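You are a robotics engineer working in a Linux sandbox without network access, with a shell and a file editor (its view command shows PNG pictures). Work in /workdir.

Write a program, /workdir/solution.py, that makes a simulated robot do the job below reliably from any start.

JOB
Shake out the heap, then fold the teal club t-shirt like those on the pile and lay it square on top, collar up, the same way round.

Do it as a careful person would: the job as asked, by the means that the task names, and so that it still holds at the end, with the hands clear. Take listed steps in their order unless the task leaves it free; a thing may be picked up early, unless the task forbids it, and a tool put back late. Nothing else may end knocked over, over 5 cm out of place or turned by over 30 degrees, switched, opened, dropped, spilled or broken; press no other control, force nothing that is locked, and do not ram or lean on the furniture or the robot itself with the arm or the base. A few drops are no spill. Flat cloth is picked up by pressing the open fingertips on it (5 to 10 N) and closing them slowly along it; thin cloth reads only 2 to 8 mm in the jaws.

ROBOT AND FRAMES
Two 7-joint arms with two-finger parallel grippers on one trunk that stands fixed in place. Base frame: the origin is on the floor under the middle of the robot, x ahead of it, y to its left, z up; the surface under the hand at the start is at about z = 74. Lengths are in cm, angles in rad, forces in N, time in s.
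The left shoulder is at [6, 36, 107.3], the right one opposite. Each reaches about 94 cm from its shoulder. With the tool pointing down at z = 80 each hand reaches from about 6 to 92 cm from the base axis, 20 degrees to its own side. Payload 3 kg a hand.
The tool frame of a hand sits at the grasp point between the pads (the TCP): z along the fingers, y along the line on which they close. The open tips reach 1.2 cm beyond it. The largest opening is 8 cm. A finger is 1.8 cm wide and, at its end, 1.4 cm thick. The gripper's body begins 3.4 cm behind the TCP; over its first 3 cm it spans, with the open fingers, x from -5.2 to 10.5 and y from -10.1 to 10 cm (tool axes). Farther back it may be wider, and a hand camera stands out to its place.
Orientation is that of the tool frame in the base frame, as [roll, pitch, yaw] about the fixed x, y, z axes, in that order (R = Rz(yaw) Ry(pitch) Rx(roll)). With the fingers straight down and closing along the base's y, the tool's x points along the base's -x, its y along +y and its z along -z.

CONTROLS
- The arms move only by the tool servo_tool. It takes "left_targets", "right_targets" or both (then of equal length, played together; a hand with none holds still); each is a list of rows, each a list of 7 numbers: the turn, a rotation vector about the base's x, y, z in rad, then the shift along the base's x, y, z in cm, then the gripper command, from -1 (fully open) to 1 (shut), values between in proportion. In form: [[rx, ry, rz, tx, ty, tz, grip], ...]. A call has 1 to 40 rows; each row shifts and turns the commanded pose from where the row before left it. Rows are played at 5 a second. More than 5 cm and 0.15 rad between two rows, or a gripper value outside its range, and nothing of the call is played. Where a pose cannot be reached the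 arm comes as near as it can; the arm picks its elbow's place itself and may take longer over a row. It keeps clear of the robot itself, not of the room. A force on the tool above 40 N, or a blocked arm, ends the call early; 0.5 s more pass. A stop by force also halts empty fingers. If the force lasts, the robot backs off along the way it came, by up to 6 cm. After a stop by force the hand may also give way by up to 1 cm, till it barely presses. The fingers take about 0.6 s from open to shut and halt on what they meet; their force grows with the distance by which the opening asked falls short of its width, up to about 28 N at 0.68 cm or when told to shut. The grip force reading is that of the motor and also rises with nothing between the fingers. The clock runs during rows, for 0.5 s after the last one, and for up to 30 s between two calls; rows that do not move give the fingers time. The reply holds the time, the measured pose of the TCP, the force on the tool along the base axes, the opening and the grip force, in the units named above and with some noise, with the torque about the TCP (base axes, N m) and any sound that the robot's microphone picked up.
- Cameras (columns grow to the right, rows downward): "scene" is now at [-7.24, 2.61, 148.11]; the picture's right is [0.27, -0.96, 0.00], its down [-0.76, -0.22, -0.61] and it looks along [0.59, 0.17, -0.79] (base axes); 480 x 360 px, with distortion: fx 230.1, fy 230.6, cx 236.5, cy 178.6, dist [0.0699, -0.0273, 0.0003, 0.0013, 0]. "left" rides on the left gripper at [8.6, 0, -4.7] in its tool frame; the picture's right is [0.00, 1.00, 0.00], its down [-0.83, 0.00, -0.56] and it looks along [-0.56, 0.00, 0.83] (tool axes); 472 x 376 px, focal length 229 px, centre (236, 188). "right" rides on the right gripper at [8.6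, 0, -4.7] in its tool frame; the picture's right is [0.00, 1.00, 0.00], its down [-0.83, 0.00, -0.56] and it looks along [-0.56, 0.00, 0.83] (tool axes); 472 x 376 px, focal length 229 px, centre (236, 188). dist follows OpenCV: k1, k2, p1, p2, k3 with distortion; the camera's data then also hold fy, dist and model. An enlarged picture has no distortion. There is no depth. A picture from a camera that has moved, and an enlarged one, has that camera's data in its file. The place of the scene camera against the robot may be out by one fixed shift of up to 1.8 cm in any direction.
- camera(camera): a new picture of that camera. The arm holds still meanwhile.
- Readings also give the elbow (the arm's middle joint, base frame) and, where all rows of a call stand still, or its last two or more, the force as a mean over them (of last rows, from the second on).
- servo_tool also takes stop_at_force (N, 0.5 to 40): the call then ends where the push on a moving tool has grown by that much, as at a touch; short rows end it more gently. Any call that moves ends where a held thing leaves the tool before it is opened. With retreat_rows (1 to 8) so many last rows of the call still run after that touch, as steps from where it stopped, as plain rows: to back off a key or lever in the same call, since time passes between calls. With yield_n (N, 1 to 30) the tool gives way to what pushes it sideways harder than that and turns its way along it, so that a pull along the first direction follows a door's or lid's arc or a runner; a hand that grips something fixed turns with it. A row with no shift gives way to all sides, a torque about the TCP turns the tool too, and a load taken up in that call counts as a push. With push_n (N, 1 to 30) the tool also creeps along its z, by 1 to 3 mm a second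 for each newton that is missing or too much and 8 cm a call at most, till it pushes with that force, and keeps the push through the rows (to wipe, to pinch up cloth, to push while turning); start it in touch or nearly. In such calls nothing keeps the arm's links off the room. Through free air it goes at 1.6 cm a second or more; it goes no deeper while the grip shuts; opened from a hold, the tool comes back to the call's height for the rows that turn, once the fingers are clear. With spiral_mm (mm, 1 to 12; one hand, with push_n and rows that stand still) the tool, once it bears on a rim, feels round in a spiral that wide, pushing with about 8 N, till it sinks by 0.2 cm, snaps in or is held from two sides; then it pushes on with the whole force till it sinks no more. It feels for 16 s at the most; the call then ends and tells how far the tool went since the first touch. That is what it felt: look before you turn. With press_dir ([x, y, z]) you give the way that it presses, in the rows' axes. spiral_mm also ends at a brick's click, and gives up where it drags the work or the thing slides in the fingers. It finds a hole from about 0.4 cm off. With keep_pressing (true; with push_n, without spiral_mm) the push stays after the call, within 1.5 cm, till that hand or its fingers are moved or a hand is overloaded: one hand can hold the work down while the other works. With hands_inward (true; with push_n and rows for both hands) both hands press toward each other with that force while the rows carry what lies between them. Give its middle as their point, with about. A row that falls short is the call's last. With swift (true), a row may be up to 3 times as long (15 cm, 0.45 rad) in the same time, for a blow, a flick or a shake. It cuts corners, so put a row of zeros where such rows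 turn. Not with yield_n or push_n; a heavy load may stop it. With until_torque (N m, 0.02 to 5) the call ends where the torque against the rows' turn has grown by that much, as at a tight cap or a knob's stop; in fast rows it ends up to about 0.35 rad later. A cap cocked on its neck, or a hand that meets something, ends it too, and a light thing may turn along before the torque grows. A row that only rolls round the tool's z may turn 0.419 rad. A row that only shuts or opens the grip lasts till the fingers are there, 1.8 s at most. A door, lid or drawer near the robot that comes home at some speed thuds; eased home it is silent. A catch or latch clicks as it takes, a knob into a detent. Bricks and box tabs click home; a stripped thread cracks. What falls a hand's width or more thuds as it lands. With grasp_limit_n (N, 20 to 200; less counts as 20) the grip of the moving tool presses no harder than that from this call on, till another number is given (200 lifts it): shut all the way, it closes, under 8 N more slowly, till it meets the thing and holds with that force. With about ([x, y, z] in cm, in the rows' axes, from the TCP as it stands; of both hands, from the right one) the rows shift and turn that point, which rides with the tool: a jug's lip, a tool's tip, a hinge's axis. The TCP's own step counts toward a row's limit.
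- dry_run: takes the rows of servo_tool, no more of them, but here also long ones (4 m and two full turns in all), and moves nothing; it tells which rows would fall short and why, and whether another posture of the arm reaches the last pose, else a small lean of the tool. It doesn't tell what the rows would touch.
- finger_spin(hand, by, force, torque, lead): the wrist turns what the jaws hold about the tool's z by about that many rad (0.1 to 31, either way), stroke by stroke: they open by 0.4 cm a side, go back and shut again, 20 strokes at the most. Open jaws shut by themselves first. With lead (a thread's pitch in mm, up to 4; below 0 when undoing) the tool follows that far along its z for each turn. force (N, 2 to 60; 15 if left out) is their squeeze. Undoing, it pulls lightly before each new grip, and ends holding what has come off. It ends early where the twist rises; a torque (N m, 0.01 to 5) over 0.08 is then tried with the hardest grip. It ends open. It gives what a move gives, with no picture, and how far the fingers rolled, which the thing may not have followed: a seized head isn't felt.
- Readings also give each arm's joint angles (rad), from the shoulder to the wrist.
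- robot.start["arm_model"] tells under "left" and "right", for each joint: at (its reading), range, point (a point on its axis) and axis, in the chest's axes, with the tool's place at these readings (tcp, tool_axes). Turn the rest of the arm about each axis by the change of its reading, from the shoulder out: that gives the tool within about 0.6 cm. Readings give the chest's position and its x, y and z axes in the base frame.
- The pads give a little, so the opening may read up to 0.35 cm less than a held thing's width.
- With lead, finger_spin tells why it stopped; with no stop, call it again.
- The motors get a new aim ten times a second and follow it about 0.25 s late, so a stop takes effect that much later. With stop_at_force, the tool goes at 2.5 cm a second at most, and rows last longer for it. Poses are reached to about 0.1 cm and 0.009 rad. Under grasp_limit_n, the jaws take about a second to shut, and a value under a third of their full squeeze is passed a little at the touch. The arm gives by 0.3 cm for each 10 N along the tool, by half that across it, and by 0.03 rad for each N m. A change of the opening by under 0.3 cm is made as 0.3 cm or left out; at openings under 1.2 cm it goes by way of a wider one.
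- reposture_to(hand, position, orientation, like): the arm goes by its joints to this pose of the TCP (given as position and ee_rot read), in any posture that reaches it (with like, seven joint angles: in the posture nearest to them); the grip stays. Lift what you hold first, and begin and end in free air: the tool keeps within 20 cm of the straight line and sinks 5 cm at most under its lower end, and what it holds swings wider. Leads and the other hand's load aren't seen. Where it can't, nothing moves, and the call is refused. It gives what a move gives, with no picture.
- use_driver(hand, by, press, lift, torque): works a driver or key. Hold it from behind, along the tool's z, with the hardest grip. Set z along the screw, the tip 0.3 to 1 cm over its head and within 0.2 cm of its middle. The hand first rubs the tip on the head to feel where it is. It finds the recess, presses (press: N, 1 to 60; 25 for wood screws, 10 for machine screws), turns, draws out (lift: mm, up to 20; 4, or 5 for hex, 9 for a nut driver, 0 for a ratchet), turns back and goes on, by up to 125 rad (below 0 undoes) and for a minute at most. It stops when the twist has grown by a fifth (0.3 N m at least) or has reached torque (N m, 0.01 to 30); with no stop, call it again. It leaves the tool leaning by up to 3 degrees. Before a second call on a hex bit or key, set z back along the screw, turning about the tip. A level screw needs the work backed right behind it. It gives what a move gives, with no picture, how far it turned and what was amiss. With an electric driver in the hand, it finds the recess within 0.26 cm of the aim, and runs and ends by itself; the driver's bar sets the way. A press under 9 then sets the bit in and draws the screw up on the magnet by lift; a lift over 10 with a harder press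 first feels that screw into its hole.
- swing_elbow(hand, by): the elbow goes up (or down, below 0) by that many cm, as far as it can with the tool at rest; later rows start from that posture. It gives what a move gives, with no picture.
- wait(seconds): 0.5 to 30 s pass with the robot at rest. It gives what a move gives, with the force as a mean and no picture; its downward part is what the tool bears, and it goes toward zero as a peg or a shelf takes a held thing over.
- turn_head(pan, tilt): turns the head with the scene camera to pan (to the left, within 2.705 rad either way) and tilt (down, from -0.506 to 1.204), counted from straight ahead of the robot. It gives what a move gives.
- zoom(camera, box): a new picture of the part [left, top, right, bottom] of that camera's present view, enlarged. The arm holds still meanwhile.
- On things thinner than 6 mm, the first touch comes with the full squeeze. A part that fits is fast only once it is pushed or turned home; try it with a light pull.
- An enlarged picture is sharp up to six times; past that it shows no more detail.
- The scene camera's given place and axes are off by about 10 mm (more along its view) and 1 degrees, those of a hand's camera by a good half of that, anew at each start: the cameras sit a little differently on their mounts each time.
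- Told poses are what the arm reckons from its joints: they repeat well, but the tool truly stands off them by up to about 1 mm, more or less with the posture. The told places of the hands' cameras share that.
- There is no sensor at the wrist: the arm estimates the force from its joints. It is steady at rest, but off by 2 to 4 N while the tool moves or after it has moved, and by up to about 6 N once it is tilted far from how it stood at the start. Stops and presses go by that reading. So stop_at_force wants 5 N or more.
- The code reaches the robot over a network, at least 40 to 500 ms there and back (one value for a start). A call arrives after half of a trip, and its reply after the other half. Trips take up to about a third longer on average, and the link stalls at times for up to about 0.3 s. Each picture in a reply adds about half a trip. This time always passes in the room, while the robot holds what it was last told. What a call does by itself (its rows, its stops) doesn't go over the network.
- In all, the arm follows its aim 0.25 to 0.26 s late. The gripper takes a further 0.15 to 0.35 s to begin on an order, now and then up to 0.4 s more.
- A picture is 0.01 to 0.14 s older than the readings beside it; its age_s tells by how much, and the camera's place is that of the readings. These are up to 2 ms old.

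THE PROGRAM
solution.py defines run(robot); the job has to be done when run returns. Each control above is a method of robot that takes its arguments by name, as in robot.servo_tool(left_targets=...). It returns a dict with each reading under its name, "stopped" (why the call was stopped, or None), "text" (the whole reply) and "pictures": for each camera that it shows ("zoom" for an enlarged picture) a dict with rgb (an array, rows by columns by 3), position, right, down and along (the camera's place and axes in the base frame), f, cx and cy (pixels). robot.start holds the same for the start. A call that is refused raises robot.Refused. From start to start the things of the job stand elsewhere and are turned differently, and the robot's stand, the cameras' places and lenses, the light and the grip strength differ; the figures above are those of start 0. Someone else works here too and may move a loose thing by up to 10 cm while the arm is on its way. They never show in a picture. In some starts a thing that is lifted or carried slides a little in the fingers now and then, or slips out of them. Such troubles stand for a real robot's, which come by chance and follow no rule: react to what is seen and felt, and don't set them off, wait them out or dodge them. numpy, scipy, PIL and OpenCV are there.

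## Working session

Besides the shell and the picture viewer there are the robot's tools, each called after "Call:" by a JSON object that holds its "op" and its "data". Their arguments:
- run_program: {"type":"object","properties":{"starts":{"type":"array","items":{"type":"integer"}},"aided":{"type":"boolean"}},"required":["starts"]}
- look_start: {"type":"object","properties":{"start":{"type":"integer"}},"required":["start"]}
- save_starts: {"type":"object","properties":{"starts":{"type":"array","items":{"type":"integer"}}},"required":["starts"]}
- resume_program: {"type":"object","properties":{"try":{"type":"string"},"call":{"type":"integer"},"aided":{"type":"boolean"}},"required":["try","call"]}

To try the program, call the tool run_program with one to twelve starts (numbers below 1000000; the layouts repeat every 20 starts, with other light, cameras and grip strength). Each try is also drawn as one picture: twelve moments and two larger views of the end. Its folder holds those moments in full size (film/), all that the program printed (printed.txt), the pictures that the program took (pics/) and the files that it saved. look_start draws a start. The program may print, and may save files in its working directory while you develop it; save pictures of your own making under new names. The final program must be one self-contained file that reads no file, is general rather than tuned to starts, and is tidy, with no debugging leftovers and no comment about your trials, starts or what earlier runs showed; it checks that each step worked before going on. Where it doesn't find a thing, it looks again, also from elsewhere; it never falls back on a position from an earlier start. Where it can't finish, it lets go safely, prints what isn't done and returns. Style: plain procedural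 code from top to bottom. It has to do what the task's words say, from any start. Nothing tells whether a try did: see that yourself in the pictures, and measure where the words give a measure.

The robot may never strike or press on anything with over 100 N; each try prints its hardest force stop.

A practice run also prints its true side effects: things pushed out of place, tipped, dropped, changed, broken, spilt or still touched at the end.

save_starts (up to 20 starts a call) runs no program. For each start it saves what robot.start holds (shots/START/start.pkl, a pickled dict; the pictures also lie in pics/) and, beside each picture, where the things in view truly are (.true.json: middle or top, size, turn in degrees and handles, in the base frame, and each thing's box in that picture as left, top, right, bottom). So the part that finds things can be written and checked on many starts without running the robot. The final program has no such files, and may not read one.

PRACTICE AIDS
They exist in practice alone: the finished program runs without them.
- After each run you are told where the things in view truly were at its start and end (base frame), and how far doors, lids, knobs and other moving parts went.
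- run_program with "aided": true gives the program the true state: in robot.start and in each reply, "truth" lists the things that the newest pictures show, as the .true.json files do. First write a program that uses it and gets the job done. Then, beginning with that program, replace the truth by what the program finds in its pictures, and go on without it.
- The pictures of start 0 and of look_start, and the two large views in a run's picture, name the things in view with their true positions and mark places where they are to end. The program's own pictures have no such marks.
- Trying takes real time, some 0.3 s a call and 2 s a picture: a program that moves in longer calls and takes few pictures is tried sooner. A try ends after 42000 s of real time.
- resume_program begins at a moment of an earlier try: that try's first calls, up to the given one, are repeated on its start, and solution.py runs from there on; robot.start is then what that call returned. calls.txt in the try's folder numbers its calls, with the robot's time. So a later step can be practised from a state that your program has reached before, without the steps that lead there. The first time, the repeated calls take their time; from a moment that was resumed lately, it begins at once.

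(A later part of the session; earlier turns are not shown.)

Call:
{"op": "run_program", "data": {"starts": [1,2,3,4,8,9,10,12,14,15,16,17], "aided": true}}

```text
start 1: the program ran to its end; ended at 534 s after 220 calls; force stops 0; side effects: none; picture: runs/023_start1/film.png
truly, at the start (base frame, cm): teal club t-shirt middle [42.7, 11.7, 78.4], its own corners (two of the hem, then the upper outer ends) [[33.3, 10.8, 74.3], [43.7, 13.6, 74.2], [34.8, -0.9, 75.2], [35.7, 17.6, 74.1]], the middle of its top edge [53.6, 8.7, 74.4], 12% lying open; folded club t-shirt middle [44.1, -32.3, 76.9], turned -89.0 degrees; folded club t-shirt middle [44.9, -32.7, 74.9], turned -90.0 degrees
truly, at the end (base frame, cm): teal club t-shirt middle [43.0, -31.8, 79.2], its own corners (two of the hem, then the upper outer ends) [[56.7, -25.7, 79.1], [59.1, -37.8, 78.1], [50.8, -26.2, 80.9], [50.6, -32.9, 78.4]], the middle of its top edge [60.9, -31.5, 78.1], 28% lying open; folded club t-shirt middle [44.1, -32.3, 76.9], turned -89.0 degrees; folded club t-shirt middle [44.9, -32.7, 74.9], turned -90.0 degrees
LOST the side could not be pinched t 169.6
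PLACED print [ 0.5 -1.5] 0 far 0.7 near 0.0 left [-0.6 -0.2  0.4  0.3 -0.4] right [-0.5 -0.7  0.3  0.4  0.2] t 533.6
DONE
calls 220 sim 533.6 real 7774

start 2: the program ran to its end; ended at 244 s after 101 calls; force stops 0; side effects: none; picture: runs/023_start2/film.png
truly, at the start (base frame, cm): teal club t-shirt middle [47.2, 9.4, 78.4], its own corners (two of the hem, then the upper outer ends) [[56.4, 11.0, 74.3], [46.3, 7.4, 74.2], [54.0, 22.5, 75.2], [54.6, 4.1, 74.1]], the middle of its top edge [36.0, 11.5, 74.4], 12% lying open; folded club t-shirt middle [51.0, -31.9, 76.9], turned -84.0 degrees; folded club t-shirt middle [51.9, -32.2, 74.9], turned -85.0 degrees; yellow cloth middle [78.6, -32.1, 76.6], its own corners [[76.4, -32.3, 74.1], [82.9, -42.0, 75.6], [84.2, -23.3, 76.0], [79.1, -18.2, 74.2]], 21% lying open
truly, at the end (base frame, cm): teal club t-shirt middle [49.3, -32.0, 79.4], its own corners (two of the hem, then the upper outer ends) [[62.9, -25.4, 78.5], [65.4, -34.4, 78.3], [58.7, -32.1, 80.1], [56.8, -30.8, 78.4]], the middle of its top edge [65.2, -28.1, 78.1], 28% lying open; folded club t-shirt middle [51.0, -31.9, 76.9], turned -84.0 degrees; folded club t-shirt middle [51.9, -32.2, 74.9], turned -85.0 degrees
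PLACED print [-0.2 -0.5] 3 far -0.5 near 0.2 left [-0.3  0.1  0.9  1.1  1.2] right [-0.2 -0.4 -0.  -0.  -0.3] t 242.9
DONE
calls 101 sim 242.9 real 4535

start 3: the program ran to its end; ended at 514 s after 234 calls; force stops 0; side effects: club tee is still touched; picture: runs/023_start3/film.png
truly, at the start (base frame, cm): teal club t-shirt middle [43.0, 15.6, 78.4], its own corners (two of the hem, then the upper outer ends) [[33.8, 13.8, 74.3], [43.8, 17.5, 74.2], [36.3, 2.3, 75.2], [35.5, 20.7, 74.1]], the middle of its top edge [54.2, 13.6, 74.4], 12% lying open; folded club t-shirt middle [49.4, -29.4, 76.9], turned -81.0 degrees; yellow cloth middle [77.2, -29.7, 76.6], its own corners [[75.0, -30.0, 74.1], [81.6, -39.5, 75.6], [82.6, -20.8, 76.0], [77.4, -15.8, 74.2]], 21% lying open; folded club t-shirt middle [50.1, -29.6, 74.9], turned -83.0 degrees
truly, at the end (base frame, cm): teal club t-shirt middle [54.9, 24.5, 86.0], its own corners (two of the hem, then the upper outer ends) [[55.7, 30.0, 121.6], [55.9, 25.1, 87.9], [62.6, 6.0, 74.6], [53.4, 17.3, 76.4]], the middle of its top edge [50.1, 6.6, 77.2], 15% lying open; folded club t-shirt middle [49.4, -29.4, 76.9], turned -81.0 degrees; folded club t-shirt middle [50.1, -29.6, 74.9], turned -83.0 degrees
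LOST the sides are not folded evenly t 413.8
calls 233 sim 513.9 real 7471

start 4: the program ran to its end; ended at 345 s after 155 calls; force stops 0; side effects: none; picture: runs/023_start4/film.png
truly, at the start (base frame, cm): teal club t-shirt middle [45.2, 11.9, 78.4], its own corners (two of the hem, then the upper outer ends) [[35.9, 10.8, 74.3], [46.2, 13.7, 74.2], [37.6, -0.9, 75.2], [38.2, 17.6, 74.1]], the middle of its top edge [56.3, 9.1, 74.4], 12% lying open; folded club t-shirt middle [47.8, -32.8, 76.9], turned -87.0 degrees
truly, at the end (base frame, cm): teal club t-shirt middle [46.2, -32.2, 79.2], its own corners (two of the hem, then the upper outer ends) [[59.9, -26.1, 78.9], [63.0, -36.0, 78.1], [54.0, -28.3, 80.5], [53.1, -34.8, 79.2]], the middle of its top edge [63.3, -29.2, 78.1], 27% lying open; folded club t-shirt middle [47.8, -32.8, 76.9], turned -87.0 degrees; folded club t-shirt middle [48.7, -33.2, 74.9], turned -89.0 degrees
PLACED print [0. 0.] 3 far 0.1 near 0.4 left [-0.4  0.4  1.2  1.3  1.2] right [-0.7 -0.9 -0.8 -0.4 -0.5] t 344.8
DONE
calls 155 sim 344.8 real 6246

start 8: the program ran to its end; ended at 254 s after 101 calls; force stops 0; side effects: none; picture: runs/023_start8/film.png
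truly, at the start (base frame, cm): teal club t-shirt middle [50.7, 5.9, 78.4], its own corners (two of the hem, then the upper outer ends) [[60.0, 5.6, 74.3], [49.4, 4.2, 74.2], [60.1, 17.4, 75.2], [56.8, -0.8, 74.1]], the middle of its top edge [40.2, 10.3, 74.4], 12% lying open; yellow cloth middle [72.7, -41.2, 76.6], its own corners [[70.5, -41.0, 74.1], [74.8, -51.8, 75.6], [80.0, -33.7, 76.0], [76.1, -27.7, 74.2]], 21% lying open; folded club t-shirt middle [45.8, -35.2, 76.9], turned -96.0 degrees; folded club t-shirt middle [46.6, -35.7, 74.9], turned -98.0 degrees
truly, at the end (base frame, cm): teal club t-shirt middle [44.0, -34.7, 79.3], its own corners (two of the hem, then the upper outer ends) [[58.5, -33.4, 78.5], [58.3, -43.5, 78.3], [52.1, -33.6, 79.9], [51.1, -34.9, 78.6]], the middle of its top edge [60.8, -36.3, 78.1], 27% lying open; folded club t-shirt middle [45.8, -35.2, 76.9], turned -96.0 degrees; folded club t-shirt middle [46.6, -35.7, 74.9], turned -98.0 degrees
PLACED print [-0.3 -0. ] 0 far 0.2 near 0.6 left [-0.5  0.1  0.3  0.4  0.3] right [-0.9 -0.7  0.   0.5  0.6] t 253.6
DONE
calls 101 sim 253.6 real 4835

start 9: the program ran to its end; ended at 432 s after 252 calls; force stops 1, the hardest at 147 N; side effects: pressed on wallx- with the arm or base; picture: runs/023_start9/film.png
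truly, at the start (base frame, cm): teal club t-shirt middle [48.5, -0.2, 78.4], its own corners (two of the hem, then the upper outer ends) [[57.9, -0.5, 74.3], [47.2, -1.9, 74.2], [57.9, 11.3, 75.2], [54.6, -6.9, 74.1]], the middle of its top edge [38.0, 4.2, 74.4], 12% lying open; folded club t-shirt middle [44.4, -34.1, 76.9], turned -95.0 degrees; folded club t-shirt middle [45.0, -34.4, 74.9], turned -96.0 degrees; yellow cloth middle [70.6, -47.2, 76.6], its own corners [[68.4, -47.0, 74.1], [72.8, -57.8, 75.6], [77.9, -39.7, 76.0], [74.0, -33.7, 74.2]], 21% lying open
truly, at the end (base frame, cm): teal club t-shirt middle [51.1, 18.4, 75.1], its own corners (two of the hem, then the upper outer ends) [[39.7, -13.3, 74.1], [57.3, -17.6, 74.5], [47.0, 38.3, 75.0], [57.0, 29.5, 74.1]], the middle of its top edge [54.9, 47.0, 74.2], 45% lying open; folded club t-shirt middle [45.0, -34.3, 76.9], turned -94.0 degrees; folded club t-shirt middle [45.3, -34.5, 74.9], turned -96.0 degrees; yellow cloth middle [70.6, -47.2, 76.6], its own corners [[68.4, -47.0, 74.1], [72.8, -57.8, 75.6], [77.9, -39.7, 76.0], [74.0, -33.7, 74.2]], 21% lying open
LOST the sides are not folded evenly t 297.7
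LOST the sleeve could not be pinched t 318.3
LOST the sleeve could not be pinched t 335.4
LOST the sleeve could not be pinched t 352.6
LOST the sleeve could not be pinched t 369.6
LOST the sleeve could not be pinched t 386.9
LOST the sleeve could not be pinched t 405.7
LOST the sleeve could not be pinched t 423.2
calls 251 sim 431.6 real 5643

start 10: the program ran to its end; ended at 286 s after 117 calls; force stops 0; side effects: none; picture: runs/023_start10/film.png
truly, at the start (base frame, cm): teal club t-shirt middle [45.0, 5.9, 78.4], its own corners (two of the hem, then the upper outer ends) [[35.7, 6.0, 74.3], [46.3, 7.6, 74.2], [35.9, -5.8, 75.2], [38.7, 12.4, 74.1]], the middle of its top edge [55.6, 1.8, 74.4], 12% lying open; folded club t-shirt middle [42.5, -40.0, 76.9], turned -94.0 degrees; folded club t-shirt middle [43.3, -40.4, 74.9], turned -96.0 degrees; yellow cloth middle [69.6, -45.3, 76.6], its own corners [[67.3, -45.1, 74.1], [71.9, -55.8, 75.6], [76.6, -37.6, 76.0], [72.6, -31.7, 74.2]], 21% lying open
truly, at the end (base frame, cm): teal club t-shirt middle [41.3, -40.2, 79.3], its own corners (two of the hem, then the upper outer ends) [[56.6, -37.2, 79.0], [54.6, -50.3, 79.5], [51.8, -40.2, 80.0], [50.0, -42.2, 78.4]], the middle of its top edge [58.8, -40.7, 78.1], 29% lying open; folded club t-shirt middle [42.5, -40.0, 76.9], turned -94.0 degrees; folded club t-shirt middle [43.3, -40.4, 74.9], turned -96.0 degrees
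PLACED print [ 0.  -0.5] 1 far 0.5 near 0.3 left [-0.7 -0.1  0.8  1.4  1.5] right [-0.6  0.2  1.2  1.8  1.7] t 284.8
DONE
calls 117 sim 284.8 real 5055

start 12: the program ran to its end; ended at 582 s after 227 calls; force stops 0; side effects: none; picture: runs/023_start12/film.png
truly, at the start (base frame, cm): teal club t-shirt middle [45.8, 9.4, 78.4], its own corners (two of the hem, then the upper outer ends) [[55.1, 10.7, 74.3], [44.8, 7.5, 74.2], [53.0, 22.4, 75.2], [53.0, 3.9, 74.1]], the middle of its top edge [34.7, 11.9, 74.4], 12% lying open; folded club t-shirt middle [48.0, -33.5, 76.9], turned -85.0 degrees; folded club t-shirt middle [48.8, -33.8, 74.9], turned -87.0 degrees; yellow cloth middle [75.8, -33.1, 76.6], its own corners [[73.6, -33.2, 74.1], [79.7, -43.1, 75.6], [81.6, -24.4, 76.0], [76.7, -19.2, 74.2]], 21% lying open
truly, at the end (base frame, cm): teal club t-shirt middle [46.6, -33.0, 79.4], its own corners (two of the hem, then the upper outer ends) [[61.2, -27.0, 78.6], [62.5, -39.5, 78.1], [54.0, -31.6, 80.2], [55.0, -33.6, 78.5]], the middle of its top edge [63.3, -31.1, 78.1], 28% lying open; folded club t-shirt middle [48.0, -33.5, 76.9], turned -85.0 degrees; folded club t-shirt middle [48.8, -33.8, 74.9], turned -87.0 degrees
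PLACED print [-0.  -0.2] -2 far -0.2 near 0.4 left [-0.1  1.   1.8  1.8  1.9] right [-0.6 -0.9 -0.8 -0.6 -0.6] t 253.6
LOST the shirt does not lie square on the pile t 253.6
PLACED print [ 0.7 -0. ] 0 far 0.2 near 0.1 left [-0.3  0.7  1.3  1.3  1.5] right [-0.7 -1.  -0.5 -0.2 -0.1] t 581.7
DONE
calls 227 sim 581.7 real 7865

start 14: the program ran to its end; ended at 259 s after 101 calls; force stops 0; side effects: none; picture: runs/023_start14/film.png
truly, at the start (base frame, cm): teal club t-shirt middle [45.8, 8.8, 78.4], its own corners (two of the hem, then the upper outer ends) [[55.1, 10.0, 74.3], [44.8, 7.0, 74.2], [53.3, 21.7, 75.2], [52.9, 3.2, 74.1]], the middle of its top edge [34.7, 11.5, 74.4], 12% lying open; folded club t-shirt middle [47.5, -32.5, 76.9], turned -87.0 degrees; folded club t-shirt middle [48.4, -32.9, 74.9], turned -88.0 degrees; yellow cloth middle [75.1, -34.1, 76.6], its own corners [[72.9, -34.3, 74.1], [78.8, -44.2, 75.6], [81.1, -25.6, 76.0], [76.3, -20.3, 74.2]], 21% lying open
truly, at the end (base frame, cm): teal club t-shirt middle [46.1, -32.5, 79.5], its own corners (two of the hem, then the upper outer ends) [[59.4, -27.9, 78.5], [60.4, -42.3, 79.1], [56.2, -30.9, 79.8], [54.5, -34.4, 78.4]], the middle of its top edge [63.2, -30.3, 78.1], 28% lying open; folded club t-shirt middle [47.5, -32.5, 76.9], turned -87.0 degrees; folded club t-shirt middle [48.4, -32.9, 74.9], turned -88.0 degrees
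PLACED print [-0.3 -0.2] -1 far 0.5 near 0.2 left [-0.7  0.2  0.4  0.3  0.2] right [-1.1 -0.   0.8  1.2  1.2] t 258.3
DONE
calls 101 sim 258.3 real 4707

start 15: the program ran to its end; ended at 272 s after 112 calls; force stops 0; side effects: none; picture: runs/023_start15/film.png
truly, at the start (base frame, cm): teal club t-shirt middle [45.0, 9.5, 78.4], its own corners (two of the hem, then the upper outer ends) [[35.7, 9.0, 74.3], [46.2, 11.2, 74.2], [36.6, -2.8, 75.2], [38.4, 15.6, 74.1]], the middle of its top edge [55.9, 6.0, 74.4], 12% lying open
truly, at the end (base frame, cm): teal club t-shirt middle [44.1, -36.3, 79.3], its own corners (two of the hem, then the upper outer ends) [[58.0, -31.8, 78.7], [59.2, -42.9, 78.1], [51.7, -30.1, 80.5], [52.8, -37.0, 78.8]], the middle of its top edge [61.9, -37.2, 78.1], 28% lying open; folded club t-shirt middle [45.2, -36.5, 76.9], turned -91.0 degrees; folded club t-shirt middle [46.1, -36.9, 74.9], turned -93.0 degrees
PLACED print [ 0.3 -1.8] 0 far 0.9 near -0.1 left [-0.5 -0.2  0.5  0.5  0.2] right [-0.5 -0.2  0.   0.   0. ] t 271.6
DONE
calls 112 sim 271.6 real 4991

start 16: the program ran to its end; ended at 471 s after 205 calls; force stops 0; side effects: club tee is still touched; picture: runs/023_start16/film.png
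truly, at the start (base frame, cm): teal club t-shirt middle [46.2, 7.0, 78.4], its own corners (two of the hem, then the upper outer ends) [[36.9, 6.4, 74.3], [47.3, 8.8, 74.2], [37.9, -5.3, 75.2], [39.5, 13.1, 74.1]], the middle of its top edge [57.1, 3.6, 74.4], 12% lying open; folded club t-shirt middle [46.8, -38.9, 76.9], turned -91.0 degrees; folded club t-shirt middle [47.7, -39.4, 74.9], turned -92.0 degrees
truly, at the end (base frame, cm): teal club t-shirt middle [48.3, -15.9, 79.6], its own corners (two of the hem, then the upper outer ends) [[44.2, -25.1, 83.0], [39.7, -18.2, 77.8], [50.0, -1.7, 75.5], [46.8, -17.3, 74.2]], the middle of its top edge [47.7, -7.4, 74.9], 17% lying open; folded club t-shirt middle [46.8, -38.9, 76.9], turned -91.0 degrees; folded club t-shirt middle [47.7, -39.4, 74.9], turned -92.0 degrees; yellow cloth middle [74.2, -42.3, 76.6], its own corners [[72.0, -42.3, 74.1], [77.3, -52.7, 75.6], [80.7, -34.2, 76.0], [76.3, -28.6, 74.2]], 21% lying open
LOST the sides are not folded evenly t 294.0
LOST the sleeve could not be pinched t 322.5
LOST the sleeve could not be pinched t 348.4
LOST the arms were held up t 410.7
calls 204 sim 471.2 real 6882

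start 17: the program ran to its end; ended at 462 s after 204 calls; force stops 0; side effects: club tee is still touched; picture: runs/023_start17/film.png
truly, at the start (base frame, cm): teal club t-shirt middle [44.6, 8.6, 78.4], its own corners (two of the hem, then the upper outer ends) [[53.9, 9.7, 74.3], [43.6, 6.7, 74.2], [52.0, 21.4, 75.2], [51.7, 2.9, 74.1]], the middle of its top edge [33.5, 11.2, 74.4], 12% lying open; folded club t-shirt middle [46.3, -32.8, 76.9], turned -87.0 degrees; folded club t-shirt middle [47.2, -33.2, 74.9], turned -88.0 degrees
truly, at the end (base frame, cm): teal club t-shirt middle [36.0, 19.3, 77.8], its own corners (two of the hem, then the upper outer ends) [[35.6, -9.3, 79.4], [43.0, -8.3, 74.2], [55.3, 26.6, 75.1], [30.3, 29.7, 74.1]], the middle of its top edge [34.6, 36.3, 77.5], 36% lying open; folded club t-shirt middle [46.3, -32.8, 76.9], turned -87.0 degrees; folded club t-shirt middle [47.2, -33.2, 74.9], turned -88.0 degrees; yellow cloth middle [73.9, -34.4, 76.6], its own corners [[71.6, -34.5, 74.1], [77.6, -44.5, 75.6], [79.8, -25.9, 76.0], [75.0, -20.5, 74.2]], 21% lying open
LOST the shirt does not lie flat t 300.2
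calls 204 sim 461.5 real 7002
```

```bash
cd /workdir; python3 dev/story.py runs/023_start{9,16,3,17}; wc -l dev/sol.py
```

```text
== runs/023_start9
   hangR 38 h1:19 ke_tip:0.54 hangL 77 s1:2 ke_tip:0.51 span71.9 <s1:2 s0:3> far39/42 corner:0.26 span74.6 span79.0 <s1:2 h1:5> far39/22 diag[60] 0.8/8.7
   112s corner:0.35 hangL 77 s0:3 ke_tip:0.28 span76.8 <s0:3 h0:2> far42/24 diag[88] 0.26/4.1
   168s oulder:0.39 span63.9 <s1:16 h0:4> STOP[97] in row 15 (right hand): the force on the tool passed its limi FLAT[100] 0.6 0.15 p111 layers:0.34,0.35 FLAT[110] 0.3 0.36 p0 layers:0.36,0.36 FLAT[121] 0.59 0.07 p102 layers:0.36,0.35 strip [138]LOST the sides are not folded evenly t 297.7
   [141]refused it found no way there; nothing moved
   STOP[142] in row 1 (left hand): the arm was blocked (forearm on somethi [142]SHORT {'l': ([45.0, 36.0, 112.0], [50.0, 18.0, 120.0])} stopped in row 1 (left hand): the arm was blocked (forearm on something outside); the commanded pose is now the measured one ['set_down', 'reposture']
   pinch out of reach left [66.7 42.5 32.6  0.   0. ] pinch out of reach left [66.7 42.5 32.6  0.   0. ] [154]LOST the sleeve could not be pinched t 318.3
   pinch out of reach left [66.7 42.5 33.1  0.   0. ] pinch out of reach left [66.7 42.6 33.4  0.   0. ] [169]LOST the sleeve could not be pinched t 335.4
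   pinch out of reach left [66.7 42.6 33.4  0.   0. ] pinch out of reach left [66.7 42.5 33.5  0.   0. ] [184]LOST the sleeve could not be pinched t 352.6
   pinch out of reach left [66.7 42.5 33.3  0.   0. ] pinch out of reach left [66.7 42.5 33.3  0.   0. ] [199]LOST the sleeve could not be pinched t 369.6
   pinch out of reach left [66.7 42.5 33.2  0.   0. ] pinch out of reach left [66.7 42.6 33.5  0.   0. ] [214]LOST the sleeve could not be pinched t 386.9
   pinch out of reach left [66.7 42.5 33.1  0.   0. ] pinch out of reach left [66.8 42.5 32.3  0.   0. ] [229]LOST the sleeve could not be pinched t 405.7
   pinch out of reach left [66.7 42.5 33.2  0.   0. ] pinch out of reach left [66.7 42.5 33.4  0.   0. ] [244]LOST the sleeve could not be pinched t 423.2
  
== runs/023_start16
   hangR 43 h1:19 ke_tip:0.41 hangL 68 s0:2 ke_tip:0.43 span64.8 span78.5 <s0:2 h0:2> far41/21 diag[47] 0.21/9.1
   96s oulder:0.37 span60.8 <s1:15 h0:2> FLAT[59] 0.4 0.36 p104 layers:0.37,0.39 FLAT[69] 0.31 0.12 p0 layers:0.37,0.28 FLAT[80] 0.46 0.09 p102 layers:0.36,0.73 FLAT[90] 0.66 0.08 p0 layers:0.34,0.36 FLAT[101] 0.44 0.11 p104 layers:0.34,0.37 strip [118]LOST the sides are not folded evenly t 294.0
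   [121]refused it found no way there; nothing moved
   STOP[122] in row 1 (left hand): the arm was blocked (forearm on somethi [122]SHORT {'l': ([45.0, 35.0, 112.0], [50.0, 18.0, 120.0])} stopped in row 1 (left hand): the arm was blocked (forearm on something outside); the commanded pose is now the measured one ['set_down', 'reposture']
   [130]SHORT {'l': ([54.0, -19.0, 86.0], [55.0, -19.0, 76.0])}  ['pinch_corner', 'pinch']
   [131]SHORT {'l': ([54.0, -18.0, 86.0], [54.0, -19.0, 102.0])}  ['take_sleeve', 'withdraw']
   STOP[134] in row 2 (left hand): the arm was blocked (forearm on somethi [134]SHORT {'l': ([50.0, 17.0, 119.0], [55.0, -19.0, 76.0])} stopped in row 2 (left hand): the arm was blocked (forearm on something outside); the commanded pose is now the measured one ['pinch_corner', 'pinch']
   STOP[135] in row 4 (left hand): the arm was blocked; the commanded pose [136]LOST the sleeve could not be pinched t 322.5
   STOP[147] in row 1 (left hand): the arm was blocked (forearm on somethi [147]SHORT {'l': ([50.0, 18.0, 120.0], [55.0, -19.0, 76.0])} stopped in row 1 (left hand): the arm was blocked (forearm on something outside); the commanded pose is now the measured one ['pinch_corner', 'pinch']
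   STOP[148] in row 4 (left hand): the arm was blocked; the commanded pose [151]SHORT {'l': ([55.0, -18.0, 86.0], [55.0, -19.0, 76.0])}  ['pinch_corner', 'pinch']
   [152]SHORT {'l': ([55.0, -18.0, 86.0], [55.0, -18.0, 102.0])}  ['take_sleeve', 'withdraw']
   [153]LOST the sleeve could not be pinched t 348.4
   corner:0.24 STOP[167] in row 9 (left hand): the arm was blocked (forearm on somethi [167]SHORT {'l': ([55.0, 9.0, 117.0], [55.0, 3.0, 161.0]), 'r': ([55.0, -28.0, 108.0], [55.0, -28.0, 108.0])} stopped in row 9 (left hand): the arm was blocked (forearm on something outside); the commanded pose is now the measured one 
   STOP[168] in row 4 (left hand): the arm was blocked (forearm on somethi hangL 38 h1:17 STOP[173] in row 9 (left hand): the arm was blocked (forearm on somethi [173]SHORT {'l': ([54.0, 9.0, 108.0], [56.0, 33.0, 90.0]), 'r': ([54.0, -22.0, 107.0], [52.0, -15.0, 106.0])} stopped in row 9 (left hand): the arm was blocked (forearm on something outside); the commanded pose is now the measured one 
   ke_tip:0.89 [177]SHORT {'l': ([55.0, 11.0, 109.0], [65.0, 40.0, 138.0]), 'r': ([55.0, -12.0, 83.0], [62.0, 6.0, 138.0])} stopped in row 3 (left hand): the arm was blocked (forearm on something outside); the commanded pose is now the measured one [
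   span37.3 span37.3 [181]SHORT {'l': ([55.0, 11.0, 109.0], [65.0, 40.0, 138.0]), 'r': ([64.0, -10.0, 138.0], [63.0, 4.0, 138.0])} stopped in row 1 (left hand): the arm was blocked (forearm on something outside); the commanded pose is now the measured one 
   [181]LOST the arms were held up t 410.7
   hangR 39 h0:7
== runs/023_start3
   hangR 42 h1:26 ke_tip:0.7 hangL 60 nk:3 ke_tip:0.46 span69.4 <nk:4 h1:15> far30/27 diag[46] 1.23/35.2
   86s corner:0.33 hangL 72 h0:4 ke_tip:0.65 span74.1 <h0:3 s0:9> far37/20 diag[73] 1.4/38.2
   146s corner:0.38 hangL 72 s1:3 ke_tip:0.43 span75.8 <s1:3 h1:1> far48/25 diag[100] 0.29/5.4
   203s oulder:0.33 span63.6 <s0:17 h1:1> FLAT[112] 0.48 0.08 p0 layers:0.39,0.38 FLAT[123] 0.66 0.08 p134 layers:0.33,0.34 FLAT[133] 0.54 0.07 p0 layers:0.36,0.33 FLAT[144] 0.68 0.07 p135 layers:0.33,0.4 FLAT[154] 0.54 0.09 p0 layers:0.38,0.39 FLAT[165] 0.64 0.09 p133 layers:0.36,0.34 strip [182]LOST the sides are not folded evenly t 413.8
   [185]refused it found no way there; nothing moved
   STOP[186] in row 1 (left hand): the arm was blocked (forearm on somethi [186]SHORT {'l': ([45.0, 35.0, 112.0], [50.0, 18.0, 120.0])} stopped in row 1 (left hand): the arm was blocked (forearm on something outside); the commanded pose is now the measured one ['set_down', 'reposture']
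   corner:0.38 hangL 70 h1:5 ke_tip:0.65 span69.0 <h1:4 nk:7> far28/48 STOP[214] in row 4 (left hand): the arm was blocked (forearm on somethi [214]SHORT {'l': ([33.0, 50.0, 93.0], [45.0, 35.0, 102.0])} stopped in row 4 (left hand): the arm was blocked (forearm on something outside); the commanded pose is now the measured one ['take_shoulder', 'withdraw']
   diag[215] 1.33/35.9
   479s corner:0.46 hangL 71 h0:3
== runs/023_start17
   hangR 38 h1:19 ke_tip:0.48 hangL 70 s1:2 ke_tip:0.37 span81.3 <s1:2 h1:2> far42/27 diag[46] 0.23/4.8
   93s oulder:0.41 span64.1 <s0:15 h1:3> FLAT[58] 0.4 0.18 p0 layers:0.37,0.26 FLAT[68] 0.56 0.21 p99 layers:0.33,0.44 FLAT[79] 0.57 0.14 p0 layers:0.37,0.37 FLAT[89] 0.84 0.11 p98 layers:0.37,0.41 FLAT[100] 0.95 0.08 p0 layers:0.41,0.55 FLAT[110] 1.01 0.11 p104 layers:0.41,0.33 [121]LOST the shirt does not lie flat t 300.2
   corner:0.3 hangL 76 h0:12 ke_tip:0.52 span77.4 <h0:12 nk:12> far22/41 diag[153] 1.22/34.3
   361s corner:0.59 hangL 62 s0:2 ke_tip:0.41 span62.2 <s0:2 h0:17> far25/37 diag[180] 1.08/27.4
   417s corner:0.44 hangL 77 nk:14 ke_tip:0.41 span70.7 span70.8 <nk:14 h0:15>
1019 dev/sol.py
```

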